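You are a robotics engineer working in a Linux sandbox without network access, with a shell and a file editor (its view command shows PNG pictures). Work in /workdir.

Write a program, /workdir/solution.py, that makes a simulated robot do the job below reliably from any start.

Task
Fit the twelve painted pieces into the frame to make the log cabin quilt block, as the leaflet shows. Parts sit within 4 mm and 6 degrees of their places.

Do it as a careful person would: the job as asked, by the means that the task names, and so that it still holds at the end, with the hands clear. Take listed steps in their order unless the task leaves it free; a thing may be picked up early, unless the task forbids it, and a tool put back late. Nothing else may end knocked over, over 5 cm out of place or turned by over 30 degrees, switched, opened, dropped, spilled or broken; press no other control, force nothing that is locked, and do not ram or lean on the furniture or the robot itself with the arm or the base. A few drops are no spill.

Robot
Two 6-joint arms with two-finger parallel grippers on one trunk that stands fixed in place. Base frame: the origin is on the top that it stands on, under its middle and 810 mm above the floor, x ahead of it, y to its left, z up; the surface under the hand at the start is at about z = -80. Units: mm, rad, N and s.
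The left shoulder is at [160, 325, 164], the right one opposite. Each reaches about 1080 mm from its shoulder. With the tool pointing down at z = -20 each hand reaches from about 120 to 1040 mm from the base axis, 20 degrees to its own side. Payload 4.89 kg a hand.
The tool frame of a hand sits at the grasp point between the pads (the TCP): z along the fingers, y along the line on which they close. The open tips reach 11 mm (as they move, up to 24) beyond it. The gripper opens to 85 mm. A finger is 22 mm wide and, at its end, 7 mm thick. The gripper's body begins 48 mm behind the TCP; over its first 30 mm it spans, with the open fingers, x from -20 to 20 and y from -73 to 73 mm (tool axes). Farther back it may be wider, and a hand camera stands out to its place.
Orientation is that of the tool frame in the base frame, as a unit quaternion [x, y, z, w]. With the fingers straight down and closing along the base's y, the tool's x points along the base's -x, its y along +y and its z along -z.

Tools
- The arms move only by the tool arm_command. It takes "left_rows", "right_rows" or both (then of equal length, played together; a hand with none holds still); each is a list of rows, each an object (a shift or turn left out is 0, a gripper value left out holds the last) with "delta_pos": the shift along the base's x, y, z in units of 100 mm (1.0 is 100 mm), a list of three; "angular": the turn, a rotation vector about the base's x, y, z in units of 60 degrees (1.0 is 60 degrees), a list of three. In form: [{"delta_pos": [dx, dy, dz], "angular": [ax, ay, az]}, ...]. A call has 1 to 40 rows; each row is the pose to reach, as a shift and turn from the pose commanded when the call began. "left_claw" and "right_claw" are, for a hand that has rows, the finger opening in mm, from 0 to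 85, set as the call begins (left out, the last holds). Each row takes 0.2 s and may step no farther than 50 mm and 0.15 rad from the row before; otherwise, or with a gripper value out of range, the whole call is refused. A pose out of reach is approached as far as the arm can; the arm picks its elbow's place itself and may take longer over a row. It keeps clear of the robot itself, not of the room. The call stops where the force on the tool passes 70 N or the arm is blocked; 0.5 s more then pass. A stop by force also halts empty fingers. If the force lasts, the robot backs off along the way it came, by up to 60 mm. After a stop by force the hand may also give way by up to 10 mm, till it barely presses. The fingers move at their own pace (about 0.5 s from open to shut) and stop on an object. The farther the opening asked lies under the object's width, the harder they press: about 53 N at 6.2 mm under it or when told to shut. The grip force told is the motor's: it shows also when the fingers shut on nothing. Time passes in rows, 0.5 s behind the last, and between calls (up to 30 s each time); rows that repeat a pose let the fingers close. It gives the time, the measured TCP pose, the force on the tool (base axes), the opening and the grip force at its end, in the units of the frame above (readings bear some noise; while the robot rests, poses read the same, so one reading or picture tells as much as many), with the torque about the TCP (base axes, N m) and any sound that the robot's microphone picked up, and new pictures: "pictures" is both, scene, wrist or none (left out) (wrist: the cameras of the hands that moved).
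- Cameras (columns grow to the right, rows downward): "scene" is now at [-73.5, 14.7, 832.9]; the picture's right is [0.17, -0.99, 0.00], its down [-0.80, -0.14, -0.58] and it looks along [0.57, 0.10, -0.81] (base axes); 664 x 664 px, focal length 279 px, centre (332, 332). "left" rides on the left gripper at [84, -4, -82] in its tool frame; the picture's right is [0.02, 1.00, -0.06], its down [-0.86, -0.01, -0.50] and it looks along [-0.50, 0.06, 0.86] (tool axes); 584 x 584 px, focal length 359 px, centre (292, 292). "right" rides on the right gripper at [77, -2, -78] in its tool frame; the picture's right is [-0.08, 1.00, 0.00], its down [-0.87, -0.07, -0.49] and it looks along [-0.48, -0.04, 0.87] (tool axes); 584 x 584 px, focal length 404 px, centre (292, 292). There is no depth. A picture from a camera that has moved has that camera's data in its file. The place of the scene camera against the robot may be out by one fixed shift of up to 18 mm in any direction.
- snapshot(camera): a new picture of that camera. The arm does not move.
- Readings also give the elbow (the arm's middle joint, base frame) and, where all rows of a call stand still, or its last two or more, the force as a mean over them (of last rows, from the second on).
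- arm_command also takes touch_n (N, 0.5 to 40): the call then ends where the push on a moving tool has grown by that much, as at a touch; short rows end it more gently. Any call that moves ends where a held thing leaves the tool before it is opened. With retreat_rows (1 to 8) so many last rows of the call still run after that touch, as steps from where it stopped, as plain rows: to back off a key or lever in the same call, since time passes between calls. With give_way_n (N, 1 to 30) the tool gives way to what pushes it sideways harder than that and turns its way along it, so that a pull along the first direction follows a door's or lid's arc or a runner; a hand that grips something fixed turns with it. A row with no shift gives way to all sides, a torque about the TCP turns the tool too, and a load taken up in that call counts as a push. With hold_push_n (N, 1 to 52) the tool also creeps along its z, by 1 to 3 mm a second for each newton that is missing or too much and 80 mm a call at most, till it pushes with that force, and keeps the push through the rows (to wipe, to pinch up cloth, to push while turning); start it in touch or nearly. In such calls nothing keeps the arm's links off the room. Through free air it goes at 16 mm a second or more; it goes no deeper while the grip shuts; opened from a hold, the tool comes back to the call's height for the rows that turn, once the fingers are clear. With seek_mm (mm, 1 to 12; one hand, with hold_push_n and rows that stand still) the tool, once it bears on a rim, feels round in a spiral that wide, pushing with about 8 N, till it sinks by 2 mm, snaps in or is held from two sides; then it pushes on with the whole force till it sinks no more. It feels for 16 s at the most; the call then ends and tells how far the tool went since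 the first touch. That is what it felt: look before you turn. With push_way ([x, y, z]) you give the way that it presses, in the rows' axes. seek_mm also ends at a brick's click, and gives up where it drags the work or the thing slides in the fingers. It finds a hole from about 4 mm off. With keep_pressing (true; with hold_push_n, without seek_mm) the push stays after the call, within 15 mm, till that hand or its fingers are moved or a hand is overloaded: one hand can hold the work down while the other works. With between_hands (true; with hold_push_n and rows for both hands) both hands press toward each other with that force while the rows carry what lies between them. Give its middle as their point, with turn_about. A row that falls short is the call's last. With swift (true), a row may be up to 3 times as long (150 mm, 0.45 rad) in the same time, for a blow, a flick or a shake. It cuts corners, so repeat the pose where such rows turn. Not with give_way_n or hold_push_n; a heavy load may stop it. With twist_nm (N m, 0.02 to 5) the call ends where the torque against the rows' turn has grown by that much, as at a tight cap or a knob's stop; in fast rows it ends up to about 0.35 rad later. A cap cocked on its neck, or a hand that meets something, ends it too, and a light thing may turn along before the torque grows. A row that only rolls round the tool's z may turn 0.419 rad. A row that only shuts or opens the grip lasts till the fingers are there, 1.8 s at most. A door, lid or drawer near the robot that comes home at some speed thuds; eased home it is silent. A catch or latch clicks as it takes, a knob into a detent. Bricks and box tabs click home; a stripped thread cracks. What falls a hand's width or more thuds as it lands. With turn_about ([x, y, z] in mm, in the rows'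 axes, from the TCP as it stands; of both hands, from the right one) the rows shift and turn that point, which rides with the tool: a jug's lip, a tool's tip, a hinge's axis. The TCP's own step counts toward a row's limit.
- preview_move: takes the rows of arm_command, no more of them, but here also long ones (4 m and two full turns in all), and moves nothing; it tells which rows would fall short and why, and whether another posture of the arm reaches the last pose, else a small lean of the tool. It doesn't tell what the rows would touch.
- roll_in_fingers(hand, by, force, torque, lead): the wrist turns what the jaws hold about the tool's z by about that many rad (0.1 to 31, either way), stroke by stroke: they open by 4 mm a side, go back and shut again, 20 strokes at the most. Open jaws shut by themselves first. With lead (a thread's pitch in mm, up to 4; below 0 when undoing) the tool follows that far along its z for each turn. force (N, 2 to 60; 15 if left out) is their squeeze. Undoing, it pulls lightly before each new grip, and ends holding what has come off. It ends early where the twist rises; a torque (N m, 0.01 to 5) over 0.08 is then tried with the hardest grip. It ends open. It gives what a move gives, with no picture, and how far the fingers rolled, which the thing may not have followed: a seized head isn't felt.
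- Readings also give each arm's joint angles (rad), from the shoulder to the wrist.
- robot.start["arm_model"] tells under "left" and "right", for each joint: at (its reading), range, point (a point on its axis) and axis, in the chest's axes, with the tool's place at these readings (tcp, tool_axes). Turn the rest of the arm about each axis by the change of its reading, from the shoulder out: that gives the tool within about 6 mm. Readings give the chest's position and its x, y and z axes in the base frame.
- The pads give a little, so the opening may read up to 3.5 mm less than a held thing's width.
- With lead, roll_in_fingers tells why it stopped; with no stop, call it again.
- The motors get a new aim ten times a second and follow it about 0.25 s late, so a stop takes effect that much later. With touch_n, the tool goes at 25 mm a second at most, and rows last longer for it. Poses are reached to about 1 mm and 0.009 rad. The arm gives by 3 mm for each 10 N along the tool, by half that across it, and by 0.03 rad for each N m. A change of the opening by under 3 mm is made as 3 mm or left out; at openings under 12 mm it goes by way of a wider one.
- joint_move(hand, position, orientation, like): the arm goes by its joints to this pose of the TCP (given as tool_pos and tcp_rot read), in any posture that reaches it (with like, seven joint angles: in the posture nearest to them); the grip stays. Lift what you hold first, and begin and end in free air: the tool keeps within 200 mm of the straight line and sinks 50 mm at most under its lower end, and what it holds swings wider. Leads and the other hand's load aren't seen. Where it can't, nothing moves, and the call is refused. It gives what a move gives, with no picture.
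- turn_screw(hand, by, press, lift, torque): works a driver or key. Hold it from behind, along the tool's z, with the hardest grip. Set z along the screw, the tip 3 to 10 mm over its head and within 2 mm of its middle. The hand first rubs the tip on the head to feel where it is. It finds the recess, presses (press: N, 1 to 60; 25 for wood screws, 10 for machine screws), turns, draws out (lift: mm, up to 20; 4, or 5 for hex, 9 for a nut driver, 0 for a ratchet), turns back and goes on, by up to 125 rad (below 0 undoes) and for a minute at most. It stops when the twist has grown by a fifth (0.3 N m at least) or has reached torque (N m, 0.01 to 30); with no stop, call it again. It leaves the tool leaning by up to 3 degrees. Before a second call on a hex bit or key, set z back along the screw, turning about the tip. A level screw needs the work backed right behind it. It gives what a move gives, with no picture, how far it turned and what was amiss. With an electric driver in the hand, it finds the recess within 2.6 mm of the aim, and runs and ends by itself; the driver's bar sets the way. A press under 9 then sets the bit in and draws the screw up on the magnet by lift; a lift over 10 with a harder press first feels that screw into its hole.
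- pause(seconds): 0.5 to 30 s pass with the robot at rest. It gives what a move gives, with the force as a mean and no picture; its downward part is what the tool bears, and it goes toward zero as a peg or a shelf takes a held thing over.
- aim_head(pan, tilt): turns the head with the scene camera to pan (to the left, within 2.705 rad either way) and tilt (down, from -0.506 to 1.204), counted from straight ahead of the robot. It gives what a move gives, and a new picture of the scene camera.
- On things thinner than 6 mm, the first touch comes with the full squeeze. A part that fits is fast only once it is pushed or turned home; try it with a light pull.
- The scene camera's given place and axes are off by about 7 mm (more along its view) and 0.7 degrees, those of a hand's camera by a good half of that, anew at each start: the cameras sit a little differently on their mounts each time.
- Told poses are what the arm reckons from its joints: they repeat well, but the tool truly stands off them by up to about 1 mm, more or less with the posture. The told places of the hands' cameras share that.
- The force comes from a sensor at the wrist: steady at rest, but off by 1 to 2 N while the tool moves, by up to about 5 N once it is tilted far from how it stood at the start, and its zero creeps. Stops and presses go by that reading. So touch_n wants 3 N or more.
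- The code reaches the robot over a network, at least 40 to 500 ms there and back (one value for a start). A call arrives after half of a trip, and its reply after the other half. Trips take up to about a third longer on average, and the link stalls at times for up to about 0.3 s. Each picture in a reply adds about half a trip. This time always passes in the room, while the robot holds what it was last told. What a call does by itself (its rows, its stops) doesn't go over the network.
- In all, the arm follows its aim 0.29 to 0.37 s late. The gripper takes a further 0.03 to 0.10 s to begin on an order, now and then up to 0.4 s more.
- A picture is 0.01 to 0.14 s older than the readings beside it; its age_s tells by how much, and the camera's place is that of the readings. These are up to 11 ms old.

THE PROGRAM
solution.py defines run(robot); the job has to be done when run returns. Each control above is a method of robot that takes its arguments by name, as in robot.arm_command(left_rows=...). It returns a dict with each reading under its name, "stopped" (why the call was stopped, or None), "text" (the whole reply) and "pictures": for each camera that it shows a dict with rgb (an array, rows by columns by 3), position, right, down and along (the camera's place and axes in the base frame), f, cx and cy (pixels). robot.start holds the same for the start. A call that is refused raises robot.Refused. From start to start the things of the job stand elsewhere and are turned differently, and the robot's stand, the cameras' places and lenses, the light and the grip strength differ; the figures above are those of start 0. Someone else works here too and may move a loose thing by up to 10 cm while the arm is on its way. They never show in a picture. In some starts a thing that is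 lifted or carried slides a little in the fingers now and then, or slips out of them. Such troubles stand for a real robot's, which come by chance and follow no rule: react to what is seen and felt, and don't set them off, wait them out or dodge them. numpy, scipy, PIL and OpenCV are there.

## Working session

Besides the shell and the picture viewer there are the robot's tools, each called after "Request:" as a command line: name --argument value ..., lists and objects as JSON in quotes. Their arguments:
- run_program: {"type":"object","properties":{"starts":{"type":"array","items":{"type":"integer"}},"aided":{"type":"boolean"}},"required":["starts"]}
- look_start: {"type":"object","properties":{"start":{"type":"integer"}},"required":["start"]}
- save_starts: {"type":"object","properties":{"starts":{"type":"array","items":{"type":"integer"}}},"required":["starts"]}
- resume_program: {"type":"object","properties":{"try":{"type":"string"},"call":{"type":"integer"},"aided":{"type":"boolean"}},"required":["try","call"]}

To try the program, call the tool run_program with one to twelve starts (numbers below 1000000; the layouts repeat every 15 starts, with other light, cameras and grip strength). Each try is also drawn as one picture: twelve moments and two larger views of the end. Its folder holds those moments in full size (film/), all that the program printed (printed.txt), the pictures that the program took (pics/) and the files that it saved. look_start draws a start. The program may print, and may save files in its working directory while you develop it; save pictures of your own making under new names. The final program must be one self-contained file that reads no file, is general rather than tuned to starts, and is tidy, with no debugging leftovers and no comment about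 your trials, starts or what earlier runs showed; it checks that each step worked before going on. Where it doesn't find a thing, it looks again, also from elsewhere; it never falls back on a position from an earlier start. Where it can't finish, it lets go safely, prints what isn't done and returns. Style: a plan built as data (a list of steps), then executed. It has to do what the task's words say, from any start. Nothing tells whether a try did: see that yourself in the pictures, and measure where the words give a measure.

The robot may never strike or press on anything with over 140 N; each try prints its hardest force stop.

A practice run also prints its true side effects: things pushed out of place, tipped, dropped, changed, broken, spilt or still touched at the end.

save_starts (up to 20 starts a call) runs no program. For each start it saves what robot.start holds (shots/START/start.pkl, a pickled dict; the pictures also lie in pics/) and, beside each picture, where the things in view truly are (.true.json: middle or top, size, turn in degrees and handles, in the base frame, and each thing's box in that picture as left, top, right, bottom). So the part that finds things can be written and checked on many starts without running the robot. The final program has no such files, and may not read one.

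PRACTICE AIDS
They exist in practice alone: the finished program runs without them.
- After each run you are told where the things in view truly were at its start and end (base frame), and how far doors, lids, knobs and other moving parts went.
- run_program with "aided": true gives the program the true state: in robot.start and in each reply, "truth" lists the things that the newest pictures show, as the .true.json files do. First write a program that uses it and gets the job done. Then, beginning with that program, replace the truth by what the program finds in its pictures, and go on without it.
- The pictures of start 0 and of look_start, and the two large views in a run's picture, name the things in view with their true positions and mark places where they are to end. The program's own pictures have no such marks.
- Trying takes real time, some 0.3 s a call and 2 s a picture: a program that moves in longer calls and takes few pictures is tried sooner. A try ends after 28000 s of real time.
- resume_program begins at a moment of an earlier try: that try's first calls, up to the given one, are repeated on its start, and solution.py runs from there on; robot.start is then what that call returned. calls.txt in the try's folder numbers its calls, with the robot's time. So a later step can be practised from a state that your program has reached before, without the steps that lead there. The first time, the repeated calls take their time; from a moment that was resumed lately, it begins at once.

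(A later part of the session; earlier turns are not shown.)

```bash
cd /workdir && cat src/a_head.py src/b_arm.py
```

```text
"""Fits the twelve painted pieces into the frame to make the log cabin block.

One hand finds the frame, calibrates its camera on it and surveys the pieces. Round by round, as the
leaflet shows, it takes each piece by its top edge, slides it against the growing block and sets it down.
Lengths are in mm and angles in rad. Sizes of the kit are nominal and are multiplied by the measured scale.
"""
from collections import Counter
from contextlib import suppress
from dataclasses import dataclass, replace
from itertools import islice, product

import cv2
import numpy as np
from scipy import ndimage
from scipy.spatial import ConvexHull
from scipy.spatial.transform import Rotation

UNIT, PLAY, THICK, BEVEL = 24.0, 0.5, 18.0, 0.3
RIM_IN, RIM_OUT, JIG_OUT = 84.6, 102.0, 115.0       # half widths
RIM_TOP, TABLE_TOP = 7.0, -13.0                     # heights over the frame's floor
FINGER = 22.0                                       # a finger's width
ROUGH_TOP = -45.0                                   # about where the centre square's top is, before it is measured
HIGH = 270.0                                        # a TCP height that clears everything on the table
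FAR = 1500.0                                        # farther than the arm reaches

UP = np.array([0.0, 0.0, 1.0])
EAST, SOUTH, WEST, NORTH = SIDES = (1, 0), (0, -1), (-1, 0), (0, 1)     # in the frame, with its hanger to the north


@dataclass(frozen=True)
class Piece:
    name: str
    units: int      # its length
    blue: bool
    side: tuple     # the side of the block that it is laid against
    slot: tuple     # its middle, in units from the centre square


PIECES = [
    Piece("white square", 1, False, EAST, (1, 0)),
    Piece("white strip", 2, False, SOUTH, (0.5, -1)),
    Piece("short light blue strip", 2, True, WEST, (-1, -0.5)),
    Piece("long light blue strip", 3, True, NORTH, (0, 1)),
    Piece("short cream strip", 3, False, EAST, (2, 0)),
    Piece("long cream strip", 4, False, SOUTH, (0.5, -2)),
    Piece("short blue strip", 4, True, WEST, (-2, -0.5)),
    Piece("long blue strip", 5, True, NORTH, (0, 2)),
    Piece("short grey strip", 5, False, EAST, (3, 0)),
    Piece("long grey strip", 6, False, SOUTH, (0.5, -3)),
    Piece("short navy strip", 6, True, WEST, (-3, -0.5)),
    Piece("long navy strip", 7, True, NORTH, (0, 3)),
]


class Trouble(Exception):
    """Something did not work, and may be tried again."""


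class Impossible(Exception):
    """The job can't be finished."""


# ---------------------------------------------------------------- geometry

def turn(vector):
    return cv2.Rodrigues(np.asarray(vector, float))[0]


def turn_vector(matrix):
    return Rotation.from_matrix(matrix).as_rotvec()


def unit(v):
    return v / np.maximum(np.linalg.norm(v, axis=-1, keepdims=True), 1e-9)


def heading(angle):
    return np.array([np.cos(angle), np.sin(angle), 0.0])


def bearing(v):
    return np.arctan2(v[1], v[0])


def wrap(angle, period=2 * np.pi):
    return (angle + period / 2) % period - period / 2


def swing(a, b):
    """The shortest turn, as a vector, that takes direction a to direction b."""
    axis = np.cross(a, b)
    return unit(axis) * np.arctan2(np.linalg.norm(axis), a @ b)


@dataclass(frozen=True)
class Pose:
    at: np.ndarray
    axes: np.ndarray

    def world(self, points):
        return np.asarray(points, float) @ self.axes.T + self.at

    def local(self, points):
        return (points - self.at) @ self.axes

    def shifted(self, by):
        return replace(self, at=self.at + by)

    def carries(self, other):
        """A pose given in this one's axes, in the base frame."""
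        return replace(other, at=self.world(other.at), axes=self.axes @ other.axes)

    def sees(self, other):
        """A pose given in the base frame, in this one's axes."""
        return replace(other, at=self.local(other.at), axes=self.axes.T @ other.axes)

    def holder(self, load):
        """Where the tool stands when a load, given in the tool's axes, is in this pose."""
        axes = self.axes @ load.axes.T
        return Pose(self.at - axes @ load.at, axes)

    def turned(self, vector):
        """Turned about its own axes."""
        return replace(self, axes=self.axes @ turn(vector))


@dataclass(frozen=True)
class Box(Pose):
    """A cuboid with x along its length and z up."""
    half: np.ndarray

    @property
    def top(self):
        return self.world([0, 0, self.half[2]])

    @property
    def tilt(self):
        return np.arccos(min(1.0, self.axes[2, 2]))

    @property
    def on_side(self):
        return self.half[2] > self.half[1]

    def flat_on(self, level):
        """Laid flat on a surface at this height."""
        return Box(np.r_[self.top[:2], level + self.half[2]], turn(UP * bearing(self.axes[:, 0])), self.half)

    def corners(self):
        return self.world(np.array(list(product((-1, 1), repeat=3))) * self.half)

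    def footprint(self, margin=0.0):
        """Points that cover its underside and a margin around it."""
        x, y = self.half[:2] + margin
        return self.world(list(product(np.linspace(-x, x, 15), np.linspace(-y, y, 5), [-self.half[2]])))

    def distance(self, points):
        """How far points lie outside; below zero inside."""
        beyond = np.abs(self.local(points)) - self.half
        return np.linalg.norm(np.maximum(beyond, 0), axis=-1) + np.minimum(beyond.max(-1), 0)

    def headroom(self, points):
        """How far the lowest of those points that are over it or close beside it stands above it."""
        heights = self.corners()[:, 2]
        levels = np.linspace(heights.min(), heights.max(), 4)[:, None, None] * UP
        close = self.distance(points * [1, 1, 0] + levels).min(0) < 15
        return points[close, 2].min(initial=np.inf) - heights.max()

    def hides(self, eye, points):
        """Which of the points the box hides from the eye."""
        start = self.local(points)
        ray = self.local(eye) - start + 1e-9
        a, b = (-self.half - start) / ray, (self.half - start) / ray
        return np.maximum(np.minimum(a, b).max(-1), 0) < np.maximum(a, b).min(-1)


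def between(a, b, share):
    return Pose(a.at + share * (b.at - a.at), turn(share * turn_vector(b.axes @ a.axes.T)) @ a.axes)


def hand_axes(yaw, lean=(0.0, 0.0, 0.0)):
    """The tool pointing down with its camera looking toward yaw, then leant by a turn vector."""
    return turn(lean) @ turn(UP * yaw) @ np.diag([-1.0, 1.0, -1.0])


def yaw_and_lean(axes):
    lean = swing(-UP, axes[:, 2])
    return bearing(turn(-lean) @ -axes[:, 0]), lean


def tip_reach(opening):
    """How far the finger tips stand beyond the TCP."""
    return np.interp(opening, [0, 15, 25, 35, 50, 65, 75, 85], [23.7, 24.0, 23.7, 22.9, 20.9, 17.4, 14.3, 10.7])


def gripper_outline(opening):
    """Corners of cross sections through the gripper, in the tool's axes, by finger and from the tip back."""
    pad, tip = opening / 2, tip_reach(opening)
    cuts = [(11, pad, pad + 7, tip), (11, pad, pad + 12, tip - 8), (11, pad, pad + 16, tip - 16),
            (13, pad, pad + 20, tip - 38), (20, pad, pad + 29, tip - 44), (20, pad / 3, 65, -52),
            (29, 0, 65, -56), (37, 0, 65, -85)]
    return np.array([[[(s * x, side * y, z) for y in ys for s in (-1, 0, 1)] for x, *ys, z in cuts]
                     for side in (-1, 1)])
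# ---------------------------------------------------------------- the arm

class Arm:
    """One arm: what it can reach without touching anything, and its moves."""

    def __init__(self, robot, side):
        self.robot, self.side, self.reply = robot, side, robot.start
        model = robot.start["arm_model"][side]
        joints, across = np.array(model["point"]), np.array(model["axis"][1])
        self.base = joints[0] + robot.start["chest position"]
        self.links = [np.linalg.norm(np.cross(joints[i + 1] - joints[i], across)) for i in (2, 3)]
        self.links.append(abs((joints[6] - joints[5]) @ model["axis"][5]))
        self.offsets = [(joints[i] - joints[0]) @ across for i in (1, 4, 5)]
        self.hand_length = abs((model["tcp"] - joints[5]) @ model["axis"][6])
        self.aim = self.pose
        self.mount = np.zeros(8)    # the camera's shift and turn against its given place, and the hand's tilt
        self.leaflet = None
        self.furniture = []         # boxes that only the gripper may come near
        self.load = None            # the held piece's box, in the tool's axes

    def reading(self, name):
        return self.reply[f"{self.side}_{name}"]

    @property
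    def pose(self):
        return Pose(np.array(self.reading("tool_pos")), Rotation.from_quat(self.reading("tcp_rot")).as_matrix())

    @property
    def holds(self):
        return self.reading("finger_force") > 8 and self.reading("width") > 10

    def posture(self, pose):
        """The arm's heading, the wrist's roll and balls (x, y, z, radius) around the arm; None out of reach."""
        upper, fore, wrist = self.links
        tool = pose.axes[:, 2]
        hub = pose.at - self.hand_length * tool
        radius = np.linalg.norm((hub - self.base)[:2])
        if radius < 230:
            return None
        swivel = bearing(hub - self.base) - np.arcsin(self.offsets[2] / radius)
        ahead, across = heading(swivel), heading(swivel + np.pi / 2)
        link = unit(np.cross(tool, across))
        knuckle = hub - wrist * link - self.offsets[2] * across
        span = np.linalg.norm(knuckle - self.base)
        roll = np.arctan2(np.cross(link, pose.axes[:, 0]) @ tool, -link @ pose.axes[:, 0])
        if not 170 < span < upper + fore - 4 or abs(roll) > 2.97:
            return None
        rise = np.arctan2((knuckle - self.base)[2], (knuckle - self.base) @ ahead)
        rise += np.arccos((upper ** 2 + span ** 2 - fore ** 2) / (2 * upper * span))
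        elbow = self.base + upper * (np.cos(rise) * ahead + np.sin(rise) * UP)
        rods = [(self.base + self.offsets[0] * across, elbow + self.offsets[0] * across, 62, 8),
                (elbow, elbow + self.offsets[0] * across, 68, 3),
                (elbow + self.offsets[1] * across, knuckle + self.offsets[1] * across, 46, 12),
                (knuckle - 0.15 * self.offsets[2] * across, knuckle + self.offsets[2] * across, 50, 5),
                (hub - (wrist + 25) * link, hub, 50, 4),
                (hub - 25 * tool, pose.world([0, 0, -90]), 46, 6),
                (pose.world([50, 0, -105]), pose.world([88, 0, -92]), 34, 2),
                (pose.world([0, -48, -55]), pose.world([0, 48, -55]), 27, 4),
                (pose.world([0, -22, -5]), pose.world([0, 22, -5]), 18, 3)]
        balls = np.vstack([np.linspace([*a, size], [*b, size], n) for a, b, size, n in rods])
        return swivel, roll, balls

    def room(self, pose):
        """The arm's least distance to the leaflet and the furniture; below zero where the pose won't do."""
        posture = self.posture(pose)
        if posture is None:
            return -1.0
        centres, sizes = posture[2][:, :3], posture[2][:, 3]
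        behind_gripper = np.linalg.norm(centres - pose.at, axis=1) > 80
        gaps = [(box.distance(centres) - sizes)[behind_gripper].min() for box in self.furniture]
        if self.leaflet is not None:
            gaps.append((self.leaflet.distance(centres) - sizes).min())
            if self.load is not None:
                gaps.append(self.leaflet.distance(pose.carries(self.load).corners()).min() + 8)
        return min(gaps, default=np.inf)

    def line(self, start, goal, step=40.0):
        """Poses from start to goal, easing in and out, rolling the way that the wrist allows."""
        (yaw, lean), (end_yaw, end_lean) = yaw_and_lean(start.axes), yaw_and_lean(goal.axes)
        a, b = self.posture(start), self.posture(goal)
        rolled = b[0] + b[1] - a[0] - a[1] if a and b else 0.0
        by = rolled + wrap(end_yaw - yaw - rolled)
        count = max(np.linalg.norm(goal.at - start.at) / step, (abs(by) + np.linalg.norm(end_lean - lean)) / 0.14)
        paces = [0.4] + [1.0] * int(count + 0.2) + [0.4] if count > 0.4 else [1.0]
        return [Pose(start.at + t * (goal.at - start.at), hand_axes(yaw + t * by, lean + t * (end_lean - lean)))
                for t in np.cumsum(paces) / sum(paces)]

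    def play(self, poses, claw=None, picture=False, **options):
        """Runs through the poses and settles. Tells whether the arm got to the end unstopped."""
        poses = poses + poses[-1:]
        if claw is not None:
            options[f"{self.side}_claw"] = float(claw)
        while poses:
            count = 40
            if any(np.linalg.norm(turn_vector(p.axes @ self.aim.axes.T)) > 2.9 for p in poses[:40]):
                count = 20
            batch, poses = poses[:count], poses[count:]
            options[f"{self.side}_rows"] = [
                {"delta_pos": ((p.at - self.aim.at) / 100).tolist(),
                 "angular": (turn_vector(p.axes @ self.aim.axes.T) / (np.pi / 3)).tolist()} for p in batch]
            self.reply = self.robot.arm_command(pictures="wrist" if picture and not poses else "none", **options)
            self.aim = self.stopped_at([self.aim, *batch]) if self.reply["stopped"] else batch[-1]
            astray = np.linalg.norm(self.pose.at - self.aim.at) > 6
            self.aim = between(self.aim, self.pose, 1.0 if astray else 0.15)
            if self.load is not None and not self.holds:
                raise Trouble("it slipped out of the fingers")
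            if astray or self.reply["stopped"]:
                return False
        return True

    def stopped_at(self, path):
        """After a touch, the commanded pose is the one on the path nearest to the tool."""
        if "the measured one" in self.reply["stopped"]:
            return self.pose
        at = self.pose.at
        steps = [(a, b, b.at - a.at) for a, b in zip(path, path[1:])]
        nearest = [between(a, b, np.clip((at - a.at) @ way / max(way @ way, 1e-9), 0, 1)) for a, b, way in steps]
        return min(nearest, key=lambda pose: np.linalg.norm(pose.at - at))

    def move(self, *goals, step=40.0, **options):
        poses = [self.aim]
        for goal in goals:
            poses += self.line(poses[-1], goal, step)
        return self.play(poses[1:], **options)

    def feel(self, *goals, step=3.0, force=4.0):
        """Moves slowly until the hand touches something. Tells whether it did."""
        return not self.move(*goals, step=step, touch_n=force)

    def set_claw(self, opening, **options):
        self.play([self.aim] * 3, claw=opening, **options)

    def route(self, start, goal, hub, step):
        """Poses through free air: straight if that is clear, else by way of the hub, where the hand may turn."""
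        upright = [hand_axes(yaw_and_lean(pose.axes)[0]) for pose in (start, goal)]
        ways = [[]]
        for at in (hub, hub + 55 * UP, hub + 155 * UP):
            ways += [[Pose(at, goal.axes)], [Pose(at, start.axes)], [Pose(at, axes) for axes in upright],
                     [Pose(at, hand_axes(bearing(hub - self.base)))]]
        wanted = min(self.room(start), self.room(goal), 23.0) - 3
        best, most = None, -np.inf
        for way in ways:
            stops = [start, *way, goal]
            poses = [pose for a, b in zip(stops, stops[1:]) for pose in self.line(a, b, step)]
            room = min(self.room(pose) for pose in poses)
            if room > most:
                best, most = poses, room
            if room >= max(wanted, 0):
                break
        if most < min(wanted, 0):
            raise Trouble("there is no clear way for the arm")
        return best

    def follow(self, poses, **options):
        if not self.play(poses, **options):
            raise Trouble(f"the arm was held up ({self.reply['stopped']})")

    def view(self):
        """The hand camera's picture of this moment."""
        if self.side not in self.reply["pictures"]:
            self.play([self.aim], picture=True)
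        return View(self.reply["pictures"][self.side], self.mount, self.pose, self.reading("width"))
```

```bash
cd /workdir && cat src/g_job.py
```

```text
# ---------------------------------------------------------------- the job

SURVEY = [(260, -90), (260, 140), (-270, 150), (-270, -90)]       # places to look at, around the frame
SEARCH = SURVEY + [(0, -110), (0, 120), (400, 0), (-400, 0), (380, 260), (-370, 270)]
ANGLES = [(360, 0.0), (240, 1.2), (240, -1.2), (300, 0.6)]        # distances and turns of the hand to search with


class Builder:
    """What is known of the table, and the steps of the job."""

    def __init__(self, robot):
        self.robot = robot
        self.arms = [Arm(robot, side) for side in ("left", "right")]
        self.arm = self.frame = self.tint = self.table = None
        self.skew = 0.0         # turns the hand a little, so that a new attempt differs from the last
        self.overviews = []     # pictures of the table from high up
        self.places = {}        # where each loose piece was last seen
        self.seated = {}        # where each fitted piece lies
        self.held = None        # the piece in the fingers
        self.tried = Counter()  # how often a piece was nudged or dragged since the hand last took one

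    # ---- looking

    def travel(self, goal, **options):
        self.arm.follow(self.arm.route(self.arm.aim, goal, self.frame.at + 120 * UP, 40), **options)

    def look(self, target, distance, yaw=None, aside=(0, 0), claw=85):
        """Takes a picture of a point. aside: where the camera stands instead, along the tool's x and y."""
        arm = self.arm
        outward = heading(bearing(target - arm.base))
        yaw = yaw_and_lean(arm.aim.axes)[0] if yaw is None else yaw
        sight = np.array([82 - aside[0], -aside[1], -80]) + distance * np.array([-np.sin(0.35), 0, np.cos(0.35)])
        ways = product((0, 0.6, -0.6, 1.2, -1.2, 2, -2, np.pi), np.arange(0, 0.9, 0.17), (0, 0.2, 0.4))
        for twist, out, north in sorted(ways, key=lambda way: abs(way[0]) + 2 * way[1] + 2 * way[2]):
            axes = hand_axes(yaw + twist, np.cross(out * outward + north * self.frame.axes[:, 1], UP))
            pose = Pose(target - axes @ sight, axes)
            if arm.room(pose) > 20 and not (arm.leaflet and arm.leaflet.hides(pose.world([82, 0, -80]), target)):
                self.travel(pose, claw=claw, picture=True)
                return arm.view()
        raise Trouble("the camera can't get there")

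    def vary(self):
        self.skew = wrap(self.skew + 0.45, 1.2)

    def note_frame(self, views, *held):
        """Follows the frame, which has some play in its jig."""
        frame = follow_frame(self.frame, views, [*held, *self.boxes().values(), self.frame.centre_square])
        self.seated = {piece: frame.carries(self.frame.sees(box)) for piece, box in self.seated.items()}
        DEBUG('  frame moved', self.frame.local(frame.at), round(1e3 * bearing(self.frame.sees(frame).axes[:, 0]), 1))
        self.frame = frame

    def note_block(self, views):
        """Checks the fitted pieces. One that has left its slot counts as loose again."""
        self.note_frame(views)
        for piece, box in list(self.seated.items()):
            others = [other for other in self.seated.values() if other is not box] + self.frame.solids()[:5]
            seen = follow_piece(piece, box, views, self.tint, others)
            if seen and is_seated(seen, self.frame.slot(piece)):
                self.seated[piece] = at_rest(seen, self.frame)
            else:
                DEBUG('  unseated', piece.name, seen and misfit(seen, self.frame.slot(piece)))
                self.places[piece] = seen or box
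                del self.seated[piece]

    def inspect(self, piece, target, distance, yaw):
        """Updates all that a pair of pictures shows. Returns how many of the two show this piece."""
        views = [self.look(target, distance, yaw, side * distance * np.array([0.07, 0.25]), 0) for side in (1, -1)]
        if self.frame.spans(target):
            self.note_block(views)
        wanted = None if piece in self.seated else piece
        found = find_pieces(views, self.frame, self.tint, self.arm.leaflet, self.places, self.seated, wanted)
        for seen, (box, agreeing) in found.items():
            if agreeing > 1 or seen == piece or seen not in self.places:
                self.places[seen] = box
            if agreeing > 1 and is_seated(box, self.frame.slot(seen)):
                self.seated[seen] = self.places.pop(seen)
        return found[piece][1] if piece in found else 0

    def look_closely(self, piece):
        """Tells whether two close pictures show the piece, about where it was last seen."""
        for twist in (0.0, 0.0, 0.9, -0.9) if piece in self.places else ():
            box, yaw = self.places[piece], yaw_and_lean(self.arm.aim.axes)[0]
            yaw += self.skew + twist + wrap(bearing(box.axes[:, 0]) - yaw, np.pi if piece.units > 1 else np.pi / 2)
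            agreeing = self.inspect(piece, box.top, 200 + 11 * piece.units, yaw)
            if agreeing > 1:
                return True
            if not agreeing:
                break
        self.places.pop(piece, None)
        self.vary()
        return False

    def locate(self, piece):
        """Finds a piece: where it was last seen, or else wherever it is now."""
        last = self.places[piece].at if piece in self.places else self.arm.aim.at
        if self.look_closely(piece):
            return
        targets = [np.r_[last[:2], self.frame.at[2]]] + [self.frame.world([x, y, 0]) for x, y in SEARCH]
        looks = [(np.linalg.norm(target - last) + 170 * rank, target, *angle)
                 for target in targets for rank, angle in enumerate(ANGLES)]
        for _, target, distance, twist in sorted(looks, key=lambda look: look[0]):
            with suppress(Trouble):
                self.inspect(piece, target, distance, bearing(target - self.arm.base) + twist)
                if piece in self.seated or self.look_closely(piece):
                    return
        raise Impossible(f"the {piece.name} is nowhere to be seen")

    def boxes(self):
        return {**self.places, **self.seated}

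    def obstacles(self, piece):
        return [self.table.stand, *self.frame.solids(), *(box for other, box in self.boxes().items() if other != piece)]

    def strays(self):
        """The loose pieces that lie astray in the frame, the topmost first."""
        astray = [piece for piece, box in self.places.items()
                  if self.frame.spans(box.footprint()) and not is_near(box, self.frame.slot(piece))]
        return sorted(astray, key=lambda piece: -self.places[piece].at[2])

    # ---- getting ready

    def raise_hands(self):
        for arm in self.arms:
            arm.move(arm.aim.shifted(UP * max(HIGH - arm.aim.at[2], 0)))

    def scene_pictures(self):
        yield self.robot.start["pictures"]["scene"]
        for pan in (0.0, 0.6, -0.6):
            yield self.robot.aim_head(pan=pan, tilt=0.85)["pictures"]["scene"]

    def find_frame(self):
        """Spots the frame from the head, brings the nearer hand over it and draws the other one back."""
        for near in (near for shot in self.scene_pictures() for near in likely_frames(View(shot))):
            self.arm, idle = sorted(self.arms, key=lambda arm: np.linalg.norm(arm.base - near))
            rest = idle.base + 360 * heading(bearing(idle.aim.at - idle.base))
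            idle.move(Pose(np.r_[rest[:2], HIGH], idle.aim.axes))
            near[2] = ROUGH_TOP
            self.frame = Frame(near, np.eye(3), 1.0)
            frame = find_frame(self.look(near, 420, bearing(near - self.arm.base) + self.skew), near)
            if frame:
                self.frame = frame
                return
        raise Trouble("the frame is nowhere to be seen")

    def refit_frame(self, views, top=None):
        self.frame, share = fit_frame(self.frame, views, self.arm.mount, top)
        if share < 0.6:
            raise Trouble("the pictures of the frame don't agree")

    def survey(self):
        """Finds the hanger and the leaflet in pictures from high up."""
        arm, top = self.arm, self.frame.centre_square.top
        outward = bearing(top - arm.base) + self.skew
        views = self.overviews = [self.look(top, 370 - 30 * twist, outward + twist) for twist in (0, -1.5, 1.5)]
        tops = [find_centre_square(view, top, 60) for view in views]
        if not all(tops):
            raise Trouble("the centre square doesn't show")
        self.frame = calibrate(self.frame, views, [found[0] for found in tops], arm.mount)
        self.refit_frame(views)
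        self.frame = face_hanger(self.frame, views)
        for x, y in SURVEY:
            views.append(self.look(self.frame.world([x, y, 0]), 410, outward))
        self.refit_frame(views)
        self.tint = table_tint(self.frame, views)
        arm.leaflet = find_leaflet(self.frame, views)

    def measure(self):
        """Measures the frame from close by and by touch, and with that the places of the pieces."""
        arm, top = self.arm, self.frame.centre_square.top
        outward = bearing(top - arm.base) + self.skew
        views = self.overviews + [self.look(top, 170, outward + twist) for twist in (-1.5, 1.5)]
        self.refit_frame(views)
        above = Pose(self.frame.centre_square.top + (tip_reach(0) + 20) * UP, arm.aim.axes)
        arm.move(above, claw=0)
        touched = arm.feel(above.shifted(-35 * UP))
        height = arm.pose.at[2] - tip_reach(0)
        arm.move(above.shifted(30 * UP))
        if not touched:
            raise Trouble("the fingers missed the centre square")
        self.refit_frame(views, height)
        arm.leaflet = find_leaflet(self.frame, views)
        found = find_pieces(self.overviews, self.frame, self.tint, arm.leaflet, {}, {})
        self.places = {piece: box for piece, (box, _) in found.items()}
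        self.note_table(Table(self.frame, self.overviews, self.tint, list(self.places.values())))

    def note_table(self, table):
        """Tells the arm what to keep clear of, leaving room for a piece on the table or on the block."""
        self.table = table
        block = self.frame.box([0, 0, 0], [JIG_OUT, JIG_OUT, 2 * THICK])
        self.arm.furniture = [table.slab.shifted(20 * UP), block, table.stand.shifted(10 * UP), table.wall]

    # ---- handling a piece

    def grips_on(self, piece, box, leans=STRAIGHT):
        return grips(box, self.arm, [self.table.slab, *self.obstacles(piece)], leans)

    def pick(self, piece, grip):
        """Takes the piece, after a last look from just above it."""
        arm, box = self.arm, self.places[piece]
        back = -30 * grip.hand.axes[:, 2]
        self.travel(grip.hand.shifted(back + 35 * UP))
        arm.move(grip.hand.shifted(back), claw=grip.opening, picture=True)
        view, others = arm.view(), self.obstacles(piece)
        seen = fit_box(box, [view], [2, 2, 0.2, 0.002, 0.002, 0.03], [8, 5, 3, 2], others)
        if paint_on(seen, view, self.tint) == (not piece.blue) or np.nansum(support(seen, view, others) - 0.5) < 0.6:
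            raise Trouble("it isn't where it was")
        hand = seen.carries(box.sees(grip.hand))
        arm.feel(hand.shifted(0.6 * back), hand)
        if np.linalg.norm(arm.pose.at - hand.at) > 2.5:
            raise Trouble("something is in the fingers' way")
        arm.set_claw(grip.width - SQUEEZE)
        if not arm.holds or arm.reading("width") > grip.width + 5:
            raise Trouble("the fingers didn't close on it")
        self.held, arm.load = piece, arm.pose.sees(seen)
        del self.places[piece]
        self.tried.clear()

    def carry(self, goal, **options):
        """Carries the held piece to just above a pose, slowly and as low as the things under its way allow."""
        arm, obstacles = self.arm, self.obstacles(self.held)
        start = arm.aim.shifted(20 * UP)
        poses = [start, *arm.route(start, goal.shifted(20 * UP), self.frame.at + 65 * UP, 20)]
        outline = np.vstack([arm.load.footprint(), gripper_outline(arm.reading("width")).reshape(-1, 3)])
        heights = []
        for pose in poses:
            points = pose.world(outline)
            unseen = min(0.25 * np.linalg.norm(points - start.world(outline), axis=1).max(), 20)
            spare = min(points[:, 2].min() - self.frame.level(TABLE_TOP + unseen),
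                        *(box.headroom(points) for box in obstacles))
            low = pose.shifted((9 - spare) * UP)
            heights.append(low.at[2] if arm.room(low) > 3 else max(low.at[2], pose.at[2]))
        ramp = 12.0 * (1 - np.abs(np.arange(-20, 21)).clip(1))
        heights = ndimage.grey_dilation(heights, structure=ramp, mode="nearest")
        poses = [replace(pose, at=np.r_[pose.at[:2], height]) for pose, height in zip(poses, heights)]
        arm.follow(arm.line(arm.aim, poses[0], 12) + poses[1:], **options)

    def release(self, margin=4):
        """Opens the fingers and draws them back."""
        arm = self.arm
        if self.held:
            self.places[self.held] = upright(arm.pose.carries(arm.load))
        self.held = arm.load = None
        arm.set_claw(min(arm.reading("width") + 2 * margin, 85))
        back = arm.aim.shifted(-25 * arm.aim.axes[:, 2])
        arm.move(back, back.shifted(35 * UP), step=15)

    def spots(self, piece, box, hand):
        """Poses in which the hand sets a piece down on bare table for a square grip, the nearest first."""
        arm, frame = self.arm, self.frame
        load, obstacles = hand.sees(box), [*self.obstacles(piece), arm.leaflet]
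        outline = gripper_outline(np.ptp(load.corners()[:, 1]) + 10)
        grid = level_grid(frame.at, 400, 20, frame.level(TABLE_TOP) + box.half[2]).reshape(-1, 3)
        grid = grid[np.abs(np.linalg.norm((grid - arm.base)[:, :2], axis=1) - 630) < 240]
        for other in obstacles:
            grid = grid[other.distance(grid) > 32]
        costs = np.linalg.norm(grid - box.at, axis=1) + 6 * np.maximum(120 - self.table.from_edge(grid), 0)
        options = product(zip(costs, grid), np.radians(np.arange(-90, 91, 15)), (-0.85, 0.85) if box.on_side else (0,))
        for (_, at), twist, roll in sorted(options, key=lambda option: option[0][0] + 150 * abs(option[1] - self.skew)):
            spot = Box(at, turn(UP * (bearing(box.axes[:, 0]) + twist)), box.half)
            around = spot.footprint(25 if box.on_side else 10)
            if clearance(around + 2 * UP, obstacles) < 10:
                continue
            held = spot.turned([roll, 0, 0])
            hand = held.shifted(UP * (around[0, 2] - held.corners()[:, 2].min())).holder(load)
            fingers = hand.world(outline)
            if (min(arm.room(hand), arm.room(hand.shifted(60 * UP))) > 8 and clearance(fingers, obstacles) > 5
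                    and fingers[..., 2].min() > around[0, 2] and self.table.is_free(around)):
                lying = replace(spot, half=piece_half(piece.units, frame.scale))
                if any(grip.square for grip in islice(self.grips_on(piece, lying), 1)):
                    yield hand

    def set_down(self, hand):
        self.carry(hand)
        self.arm.feel(hand.shifted(-4 * UP))
        self.release(5)
        self.vary()

    def set_aside(self, piece, leans):
        """Tries to move a piece to where the hand can take it squarely. One on its side is tipped over there."""
        for grip in islice(self.grips_on(piece, self.places[piece], leans), 12):
            for hand in self.spots(piece, self.places[piece], grip.hand):
                self.pick(piece, grip)
                self.set_down(hand)
                return True
        return False

    def put_back(self):
        """Lays the held piece on the table, to take it afresh."""
        hand = next(self.spots(self.held, self.arm.aim.carries(self.arm.load), self.arm.aim), None)
        if hand:
            self.set_down(hand)
        else:
            self.let_go()

    def let_go(self):
        """Lowers what the hand holds onto whatever is under it, and gets the fingers clear."""
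        arm = self.arm
        if self.held and arm.holds:
            height = arm.aim.world(arm.load.at)[2] - self.frame.level(TABLE_TOP + THICK / 2)
            with suppress(Trouble):
                arm.feel(arm.aim.shifted(-height * UP))
        if self.held or arm.aim.at[2] < self.frame.at[2] + 90:
            self.release()

    def drags(self, piece, leans):
        """Ways to draw a piece to where it can be gripped, as (hand, shift). One that leans rides up on its prop."""
        arm, box = self.arm, self.places[piece]
        hand = finger_tips_on(box, arm, self.obstacles(piece), leans)
        ways = [heading(bearing(box.axes[:, 0]) + angle) for angle in np.arange(8) * np.pi / 4]
        ways.sort(key=lambda way: way @ (box.axes[:, 2] + 0.01 * unit(box.at - self.frame.at)))
        distances = (14, 20, 30, 45) if leans == STRAIGHT else (20, 45, 75, 110)
        for distance, way in product(distances, ways if hand else ()):
            drawn = box.flat_on(box.footprint()[:, 2].max()) if way @ box.axes[:, 2] < -0.2 else box
            shift = distance * way
            swept = drawn.footprint(-2.5) + 3 * UP + np.linspace(0, shift, 6)[:, None]
            if (min(arm.room(hand.shifted(shift)), clearance(swept, self.obstacles(piece))) > 0
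                    and self.table.from_edge(box.at + shift) > min(self.table.from_edge(box.at) - 3, 50)
                    and any(self.grips_on(piece, drawn.shifted(0.8 * shift), leans))):
                yield hand, shift

    def drag(self, piece, leans):
        """Tries to draw a piece that is hemmed in into the open, with the finger tips pressed on its top."""
        arm = self.arm
        drags = list(islice(self.drags(piece, leans), 1 + self.tried["drag", piece]))
        if not drags:
            return False
        hand, shift = drags[self.tried["drag", piece] % len(drags)]
        self.tried["drag", piece] += 1
        self.travel(hand.shifted(50 * UP), claw=0)
        if not arm.feel(hand.shifted(-9 * UP)):
            raise Trouble("the fingers missed it")
        arm.move(arm.aim, arm.aim.shifted(shift), step=3, hold_push_n=5, push_way=[0, 0, -1])
        arm.move(arm.pose.shifted(50 * UP), step=15)
        DEBUG('dragged', shift @ self.frame.slot(piece).axes)
        self.places[piece] = self.places[piece].shifted(shift)
        return True

    def insert(self, piece):
        """Lowers the held piece beside its slot, slides it against the block and sets it down."""
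        arm, k = self.arm, self.frame.scale
        load = replace(arm.load, at=arm.load.at * [1, 0, 1], axes=arm.load.axes.round())
        beside = self.frame.slot(piece)
        beside = beside.shifted(beside.axes @ [0, 7, 4])
        loads = [load.turned(UP * angle) for angle in np.arange(0, 6, np.pi if piece.units > 1 else np.pi / 2)]
        loads = [load for load in loads if min(arm.room(beside.holder(load).shifted(z * UP)) for z in (0, 25)) > 3]
        if not loads:
            raise Trouble("the arm can't reach the slot with this grip")
        load = min(loads, key=lambda load: abs(arm.posture(beside.holder(load))[1] - arm.posture(arm.aim)[1]))
        self.carry(beside.holder(load), picture=True)
        view = arm.view()
        held = held_piece(arm.pose.carries(load), view)
        arm.load = load = arm.pose.sees(held)
        self.note_frame([view], held)
        frame, slot = self.frame, self.frame.slot(piece)
        DEBUG('load', load.at, turn_vector(load.axes @ load.axes.round().T) * 1e3)

        def hand(along, out, up, pitch=0.0):
            return slot.shifted(slot.axes @ [along, out, up]).turned([0, pitch, 0]).holder(load)

        ends = [end for end in (-1, 1) if np.abs(frame.local(slot.world([end * slot.half[0], 0, 0]))).max() > 80 * k]
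        along, over_rim = -1.0 * sum(ends), RIM_TOP * k + 3
        if arm.feel(hand(along, 7, THICK * k + 4), hand(along, 7, over_rim)):
            raise Trouble("something lies beside its slot")
        outermost = max(np.abs(piece.slot)) > 2.5
        arm.feel(hand(along, -4 if outermost else -0.5, over_rim), step=1.5)
        out = slot.local(arm.aim.world(load.at))[1]
        DEBUG('in', slot.local(arm.pose.world(load.at)), arm.reading('contact_force'))
        if len(ends) == 2:
            arm.move(hand(-3, out, over_rim), hand(-3, out, RIM_TOP * k + 0.7, 0.045), step=2)
            arm.feel(hand(3, out, RIM_TOP * k + 0.7, 0.045), step=0.7)
            DEBUG('end', slot.local(arm.pose.world(load.at)), arm.reading('contact_force'))
            along = slot.local(arm.pose.world(load.at))[0] - 0.3
            arm.move(hand(along, out, RIM_TOP * k - 0.7, 0.025))
            arm.feel(hand(along, out, RIM_TOP * k - 2.8), hand(along, out, 0), step=0.7)
        else:
            arm.feel(hand(along, out, 0), step=1.5)
        DEBUG('down', slot.local(arm.pose.world(load.at)), arm.reading('contact_force'), 'tip', round(arm.pose.at[2] - 23.7 - frame.level(THICK), 1))
        self.release()
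        self.places[piece] = slot

    def push(self, piece, line, back, extra=0.0):
        """Pushes a piece home with the shut fingers, from behind all the pieces that lie in line with it.

        line: a point on the line of the push. back: the side that the fingers come from. Both in its slot's axes.
        """
        arm, slot = self.arm, self.frame.slot(piece)
        yaw = yaw_and_lean(arm.aim.axes)[0]
        yaws = yaw + wrap(bearing(slot.axes[:, 0]) - yaw, np.pi) + np.array([0, np.pi])
        at, back = slot.world([*line, slot.half[2] - 6 + tip_reach(0)]), slot.axes @ [*back, 0]
        hands = [Pose(at, hand_axes(yaw)) for yaw in yaws]
        hand = max(hands, key=lambda hand: min(arm.room(hand.shifted(40 * back)), 5))
        tips, boxes, in_line = hand.world(gripper_outline(0)[:, :2]), self.boxes(), {piece}
        for start in np.arange(5.0, 200):
            touched = {other for other, box in boxes.items() if box.distance(tips + start * back).min() < 3}
            in_line |= {other for other in touched if boxes[other].hides(at - 21 * UP, at - 21 * UP + 200 * back)}
            if not touched & in_line:
                break
        end = max(((self.frame.slot(other).corners() - at) @ back).max() for other in in_line)
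        end += abs(back @ hand.axes) @ [FINGER / 2, 3, 0] - extra
        self.travel(hand.shifted(start * back + 35 * UP), claw=0)
        if arm.feel(hand.shifted(start * back)):
            raise Trouble("there is no room for the fingers")
        arm.feel(hand.shifted(min(end, start) * back), step=1.5)
        DEBUG('pushed', slot.local(arm.pose.at), start, round(end, 1), len(in_line))
        away = arm.aim.shifted(3 * back)
        arm.move(away, away.shifted(40 * UP), step=10)

    def nudge(self, piece):
        """Pushes a piece that lies close to its slot home: lengthwise if need be, then against the block."""
        slot = self.frame.slot(piece)
        box = slot.sees(self.places[piece])
        raised = box.axes[2, 0] * box.axes[0, 0] * box.half[0]
        if abs(box.at[0]) > 1.5 or abs(raised) > 1.5:
            self.push(piece, (0, box.at[1]), (np.sign(raised if abs(raised) > 1.5 else box.at[0]), 0), abs(raised) / 2)
        self.push(piece, (slot.local(self.frame.at)[0] / 2, 0), (0, 1))
        self.places[piece] = slot

    def advance(self, due):
        """Brings a piece a step nearer to its slot, or first clears away one that lies astray in the frame."""
        piece = (self.strays() + [due])[0]
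        self.locate(piece)
        DEBUG(piece.name, *misfit(self.boxes()[piece], self.frame.slot(piece)), round(np.degrees(self.boxes()[piece].tilt), 1), [p.name for p in self.strays()])
        if piece in self.seated or piece != (self.strays() + [due])[0]:
            return
        if is_near(self.places[piece], self.frame.slot(piece)):
            self.tried["nudge", piece] += 1
            if self.tried["nudge", piece] % 3:
                self.nudge(piece)
                return
        grip = next(self.grips_on(piece, self.places[piece]), None)
        if grip and grip.square and self.strays() in ([], [due]):
            self.pick(piece, grip)
            self.insert(piece)
        elif not any(way(piece, leans) for leans in (STRAIGHT, LEANING) for way in (self.set_aside, self.drag)):
            raise Trouble("the fingers can't get at it")

    def fit(self, piece):
        """Works until pictures show this piece and all that come before it in their slots."""
        for _ in range(30):
            missing = [due for due in PIECES[:PIECES.index(piece) + 1] if due not in self.seated]
            if not missing:
                return
            try:
                if self.held:
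                    self.put_back()
                    self.look_over_block()
                else:
                    self.advance(missing[0])
            except Trouble as trouble:
                print(f"Fitting the {missing[0].name}: {trouble}.")
                self.vary()
                if not (self.held and self.arm.holds):
                    self.let_go()
        raise Impossible(f"the {missing[0].name} won't go into its slot")

    def look_over_block(self):
        top = self.frame.centre_square.top
        self.inspect(None, top, 290, bearing(top - self.arm.base) + self.skew)

    def check_block(self):
        self.look_over_block()
        self.fit(PIECES[-1])

    def withdraw(self):
        """Lets go of whatever the hand holds, and parks it high over the frame."""
        if self.arm:
            self.let_go()
            outward = bearing(self.frame.at - self.arm.base)
            self.travel(Pose(np.r_[self.frame.at[:2], HIGH], hand_axes(outward)), claw=85)


PLAN = [
    ("raise the hands", Builder.raise_hands),
    ("find the frame", Builder.find_frame),
    ("survey the table", Builder.survey),
    ("measure the frame", Builder.measure),
    *((f"fit the {piece.name}", Builder.fit, piece) for piece in PIECES),
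    ("check the whole block", Builder.check_block),
    ("take the hand away", Builder.withdraw),
]


def do_step(builder, name, action, *arguments):
    for _ in range(3):
        try:
            return action(builder, *arguments)
        except (Trouble, builder.robot.Refused) as trouble:
            print(f"Trying to {name}: {trouble}.")
            builder.vary()
    raise Impossible(f"three attempts to {name} failed")


def run(robot):
    builder = Builder(robot)
    for number, step in enumerate(PLAN):
        try:
            do_step(builder, *step)
        except Impossible as reason:
            with suppress(Trouble, robot.Refused):
                builder.withdraw()
            print(f"Stopped: {reason}. Not done: {', '.join(name for name, *_ in PLAN[number:])}.")
            return
    print("The block is complete.")
```

```bash
cd /workdir && cat off.py pv.py stops.py dev_tail.py; sed -n 95,110p runs/031_start103/calls.txt | cut -c1-400; grep -n "^\[\(9[0-9]\|10[0-9]\)\]" runs/031_start103/debug.txt | cut -c1-250
```

```text
import glob, pickle, os, re, sys
def load_src(g):
    for f in sorted(glob.glob('/workdir/src/*.py')): exec(compile(open(f).read(), f, 'exec'), g)
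load_src(globals())
np.set_printoptions(precision=2, suppress=True, linewidth=170)
RUNS = {int(re.search(r'start(\d+)', d).group(1)): d for d in sorted(glob.glob('/workdir/runs/00[89]*') + glob.glob('/workdir/runs/010*'))}
def pose_of(r, side): return Pose(np.array(r[side+'_tool_pos']), Rotation.from_quat(r[side+'_tcp_rot']).as_matrix())
def load(s):
    log = pickle.load(open((RUNS[s] if s in RUNS else s) + '/log.pkl', 'rb'))
    side = [list(r['pictures'])[0] for n, k, r in log[1:] if r['pictures']][0]
    mount = np.zeros(8)
    views = [View(r['pictures'][side], mount, pose_of(r, side), r[side+'_width']) for n, k, r in log[1:] if side in r['pictures']]
    top = [pose_of(r, side).at[2] - 23.7 for n, k, r in log[1:] if 'touch_n' in k][0]
    truth = {}
    for n, k, r in log:
        for t in r.get('truth') or []:
            truth[(t['name'], tuple(t.get('centre', t.get('top', ()))))] = t
    return log, side, mount, views, top, list(truth.values())
def disp(v, gain=1.3, z=1):
    im = np.clip(v.rgb * gain, 0, 255).astype(np.uint8)
    return cv2.resize(im, None, fx=z, fy=z, interpolation=cv2.INTER_CUBIC) if z != 1 else im.copy()
def dots(im, px, col, z=1, r=1):
    for p in px.reshape(-1, 2): cv2.circle(im, tuple(np.round(((p + .5) * z - .5) * 16).astype(int)), r * 12, col, -1, cv2.LINE_AA, 4)
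def lines(im, px, col, z=1, closed=True):
    cv2.polylines(im, [np.round(((np.clip(px, -3000, 3000) + .5) * z - .5) * 16).astype(np.int32)], closed, col, 1, cv2.LINE_AA, 4)
def save(name, ims, cols=1):
    if not isinstance(ims, list): ims = [ims]
    h = max(i.shape[0] for i in ims); w = max(i.shape[1] for i in ims)
    W = np.zeros((h * ((len(ims) + cols - 1) // cols), w * cols, 3), np.uint8)
    for k, i in enumerate(ims):
        if i.ndim == 2: i = np.repeat(i[..., None], 3, 2)
        W[k // cols * h:k // cols * h + i.shape[0], k % cols * w:k % cols * w + i.shape[1]] = np.clip(i, 0, 255)
    cv2.imwrite('/workdir/v/' + name + '.png', W[..., ::-1])
def fitted(s):
    log, side, mount, V, top, truth = load(s)
    at, axes, k, m = pickle.load(open('/workdir/fits.pkl', 'rb'))[s]
    mount[:] = m
    return log, side, mount, V, truth, Frame(at, axes, k)
def true_boxes(truth, k):
    """truth boxes with piece index (by length, order within the same length is by list order and not known)"""
    out = []
    for t in truth:
        if t['name'].startswith('painted'):
            n = round(t['size'][0] / k / 24)
            half = np.array([24 * n - .5, 23.5, 18]) * k / 2
            if 60 < t['tilt'] < 120: half = half[[0, 2, 1]]
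            out.append((n, Box(np.array(t['centre']), turn(UP * np.radians(t['yaw'])), half), t['tilt']))
    return out
def draw_box(im, v, b, col, z=1, label=None):
    q = np.array([[-1,-1,1],[1,-1,1],[1,1,1],[-1,1,1]])
    lines(im, v.project(b.world(q * b.half)), col, z)
    if label: cv2.putText(im, label, tuple((v.project(b.top) * z).astype(int)), 0, .4, (255,255,0), 1)
def true_k(truth, k0):
    ks = np.arange(k0 - .02, k0 + .02, .0001); ok = np.ones(len(ks), bool)
    for t in truth:
        if t['name'].startswith('painted'):
            n = round(t['size'][0] / k0 / 24); nom = [24 * n - .5, 23.5, 18]
        elif t['name'] == 'block frame': nom = [204, 230]
        else: continue
        for a, b in zip(nom, t['size']): ok &= np.abs(a * ks - b) <= .51
    return ks[ok].mean(), np.ptp(ks[ok]) / 2
DEBUG = lambda *a: None
class Run:
    def __init__(s, d):
        d = sorted(glob.glob(f'/workdir/runs/{d}*'))[-1] if not os.path.isdir(f'/workdir/runs/{d}') else f'/workdir/runs/{d}'
        s.dir = d; s.log = pickle.load(open(d + '/log.pkl', 'rb')); st = pickle.load(open(d + '/state.pkl', 'rb'))
        s.frame = Frame(*st['frame']); s.mount = st['mount']; s.tint = st['tint']; s.side = st['side']; s.leaflet = Box(*st['leaflet'])
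        s.seated = {PIECES[i]: Box(*b) for i, b in st['seated'].items()}; s.places = {PIECES[i]: Box(*b) for i, b in st['places'].items()}
        s.pics = [i for i, (n, k, r) in enumerate(s.log) if s.side in r['pictures']]
    def view(s, i):
        r = s.log[i][2]; p = dict(r['pictures'][s.side]); p['rgb'] = cv2.imdecode(p['png'], 1)
        return View(p, s.mount, pose_of(r, s.side), r[s.side + '_width'])
    def pose(s, i): return pose_of(s.log[i][2], s.side)
    def show(s, a, b):
        for i in range(a, b + 1):
            n, k, r = s.log[i]
            print(i, r['time_s'], len(k.get(s.side + '_rows', [])), {a: round(b, 1) for a, b in k.items() if isinstance(b, float)}, s.frame.local(s.pose(i).world([0, 0, 23.7])), yaw_and_lean(s.pose(i).axes)[1][:2] * 1e3, r[s.side + '_contact_force'], r[s.side + '_width'], r[s.side + '_finger_force'], (r['stopped'] or '')[:70], '*' * len(r['pictures']))
    def at(s, i):
        """state before the inspect whose pictures come at or just before call i"""
        H = pickle.load(open(s.dir + '/state.pkl', 'rb'))['history']; j = max(k for k in H if k <= i); st = H[j]
        s.frame = Frame(*st['frame']); s.piece = None if st['piece'] is None else PIECES[st['piece']]
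        s.seated = {PIECES[i]: Box(*b) for i, b in st['seated'].items()}; s.places = {PIECES[i]: Box(*b) for i, b in st['places'].items()}
        s.ij = [p for p in s.pics if p >= j][:2]
        return [s.view(p) for p in s.ij]
    def truth(s, i, near=130):
        for t in s.log[i][2].get('truth') or []:
            l = s.frame.local(np.array(t['centre']))
            if t['name'].startswith('painted') and np.abs(l).max() < near: print('   true', round(t['size'][0] / 24 / s.frame.scale), l.round(0), round(t['yaw'] - np.degrees(bearing(s.frame.axes[:, 0]))) % 180, t['tilt'])
    def builder(s, i):
        """a Builder in the state after the inspect that ends at call i"""
        class Rb: start = s.log[0][2]
        b = Builder(Rb); b.arm = b.arms[s.side == 'right']; V = s.at(i)
        b.arm.mount = s.mount; b.arm.leaflet = s.leaflet; b.arm.reply = s.log[i][2]; b.arm.aim = b.arm.pose
        b.frame, b.tint, b.places, b.seated = s.frame, s.tint, dict(s.places), dict(s.seated)
        b.note_table(Table(b.frame, [s.view(p) for p in s.pics[2:9]], b.tint, []))
        it = iter(V); b.look = lambda *a: next(it)
        b.inspect(s.piece, s.places[s.piece].top if s.piece in s.places else s.frame.at, 0, 0)
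        return b
from off import *
R=Run(sys.argv[1]);a,b=int(sys.argv[2]),int(sys.argv[3]);R.show(a,b)
ims=[]
for i in R.pics:
    if a<=i<=b:
        im=disp(R.view(i));cv2.putText(im,str(i),(5,20),0,.6,(255,255,0));ims.append(im)
save('a',ims,3)
from off import *
for d in sorted(sum((glob.glob(f'runs/{a}*') for a in sys.argv[1:]),[])):
    try: log=pickle.load(open(d+'/log.pkl','rb'))
    except Exception: continue
    C={}
    for i,(n,k,r) in enumerate(log):
        s=r.get('stopped')
        if s and 'as much as was asked' not in s and 'left the' not in s: C.setdefault(re.sub(r'[-\d.]+','#',s)[28:100],[]).append(i)
        for l in r.get('text','').splitlines():
            if 'leant' in l or 'struck' in l or 'bump' in l: C.setdefault(re.sub(r'[-\d.]+','#',l)[:70],[]).append(i)
    for s,l in C.items(): print(d[5:],l[:6],s)


INJECT = 0.0
RESUME = None
class _Log:
    def __init__(s, robot):
        s._r = robot; s.log = [('start', {}, robot.start)]; s.start = robot.start; s.Refused = robot.Refused
    def __getattr__(s, n):
        f = getattr(s._r, n)
        def g(**k):
            r = f(**k); keep = dict(r)
            keep['pictures'] = {c: {**{a: b for a, b in p.items() if a != 'rgb'}, 'png': cv2.imencode('.png', p['rgb'])[1]} for c, p in r['pictures'].items()}
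            s.log.append((n, k, keep))
            for l in r['text'].splitlines():
                if 'leant on' in l or 'was blocked' in l: print('!!', l)
            return r
        return g
_run = run
_B = []
_init = Builder.__init__
def _init2(s, r): _init(s, r); _B.append(s)
Builder.__init__ = _init2
_play = Arm.play
_rng = np.random.default_rng()
def _play2(s, poses, claw=None, picture=False, **o):
    if INJECT and s.load is not None and picture and len(poses) > 3 and _rng.random() < INJECT:
        n = max(1, len(poses) - int(_rng.integers(0, 9)))
        _play(s, poses[:n])
        DEBUG('== test drop', _B[0].held.name, _B[0].frame.local(s.pose.at))
        return _play(s, poses[n:n + 3] or poses[-1:], claw=s.reading('width') + 6, picture=picture, **o)
    return _play(s, poses, claw, picture, **o)
Arm.play = _play2
_inspect = Builder.inspect
_S = {}
def _state(b):
    t = lambda x: (x.at, x.axes, x.half)
    return dict(frame=(b.frame.at, b.frame.axes, b.frame.scale), mount=b.arm.mount, tint=b.tint, side=b.arm.side, leaflet=t(b.arm.leaflet),
                seated={PIECES.index(p): t(x) for p, x in b.seated.items()}, places={PIECES.index(p): t(x) for p, x in b.places.items()})
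def _inspect2(b, piece, *a):
    _S[len(b.robot.log)] = dict(_state(b), piece=piece and PIECES.index(piece))
    n = _inspect(b, piece, *a)
    if n < 2 and piece: DEBUG('  inspect', piece.name, n, b.frame.local(a[0]), a[1])
    return n
Builder.inspect = _inspect2
def run(robot):
    import pickle, builtins, time, traceback
    r = _Log(robot)
    dbg = open('debug.txt', 'w')
    def both(*a):
        builtins.print(f'[{len(r.log)-1}]', *(str(x)[:110] for x in a)); DEBUG('**', *(str(x)[:160] for x in a))
    globals()['print'] = both
    globals()['DEBUG'] = lambda *a: builtins.print(f'[{len(r.log)-1}]', *(round(x, 3) if isinstance(x, float) else x for x in a), file=dbg, flush=True)
    np.set_printoptions(precision=2, suppress=True, linewidth=170)
    if RESUME:
        d = '/workdir/runs/' + RESUME[0]; H = pickle.load(open(d + '/state.pkl', 'rb'))['history']; st = H[min(k for k in H if k > RESUME[1])]
        log = pickle.load(open(d + '/log.pkl', 'rb')); side = st['side']
        def restore(b):
            b.arm = b.arms[side == 'right']; b.arm.mount = st['mount']; b.arm.leaflet = Box(*st['leaflet']); b.frame = Frame(*st['frame']); b.tint = st['tint']
            b.seated = {PIECES[i]: Box(*x) for i, x in st['seated'].items()}; b.places = {PIECES[i]: Box(*x) for i, x in st['places'].items()}
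            vs = [View(dict(q['pictures'][side], rgb=cv2.imdecode(q['pictures'][side]['png'], 1)), b.arm.mount, Pose(np.array(q[side + '_tool_pos']), Rotation.from_quat(q[side + '_tcp_rot']).as_matrix()), q[side + '_width']) for n, k, q in log[1:20] if side in q['pictures']][1:8]
            b.note_table(Table(b.frame, vs, b.tint, [Box(*x) for x in H[min(H)]['places'].values()]))
        r.start = {**log[0][2], **r.start}
        PLAN[:4] = [('restore', restore)]
    try:
        _run(r)
    except Exception:
        DEBUG('**', traceback.format_exc()); raise
    finally:
        b = _B[0]
        truth = r.snapshot(camera='scene').get('truth') or []
        pickle.dump(r.log, open('log.pkl', 'wb'))
        if b.arm and b.arm.leaflet:
            pickle.dump(dict(_state(b), history=_S), open('state.pkl', 'wb'))
            errs = []
            for p in PIECES:
                slot = b.frame.slot(p)
                ts = [t for t in truth if t['name'].startswith('painted') and round(t['size'][0] / b.frame.scale / 24) == p.units]
                t = min(ts, key=lambda t: np.linalg.norm(slot.at - t['centre']), default=None)
                if t: errs.append((np.linalg.norm(slot.at - t['centre']), abs(np.degrees(wrap(np.radians(t['yaw']) - bearing(slot.axes[:, 0]), np.pi / 2))), t['tilt']))
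            if errs: DEBUG('** RESULT', len(errs), 'mm', np.array(errs)[:, 0].round(1), 'deg', np.array(errs)[:, 1].max().round(1), 'tilts', sorted(set(e[2] for e in errs)), 'cpu', round(time.process_time()), 't', r.log[-2][2]['time_s'])
95 281.3 s arm_command
96 287.4 s arm_command
97 289.9 s arm_command
98 293.1 s arm_command
99 294.7 s arm_command
100 298.6 s arm_command
101 300.6 s arm_command
102 303.0 s arm_command
103 305.7 s arm_command
104 307.5 s arm_command
105 309.9 s arm_command
106 311.7 s arm_command
107 313.9 s arm_command
108 317.2 s arm_command
109 318.8 s arm_command
110 322.8 s arm_command
34:[90] in [0.   0.01 9.63] [-0.3, -0.7, -1.0]
35:[91] down [-0.6  -0.1   4.33] [0.5, -0.6, -0.2] tip 0.0
36:[95]   frame moved [ 0.06  0.01 -0.  ] 0.4
37:[95] long light blue strip [-0.48 -0.02  0.  ] 0.005 0.0 []
38:[97] short cream strip [-195.63 -330.15  -12.73] 1.35 0.0 []
39:[103] ** !! the right forearm leant on something, up to 7 N
40:[107] short cream strip [-191.95 -352.02  -12.73] 1.088 0.0 []
```

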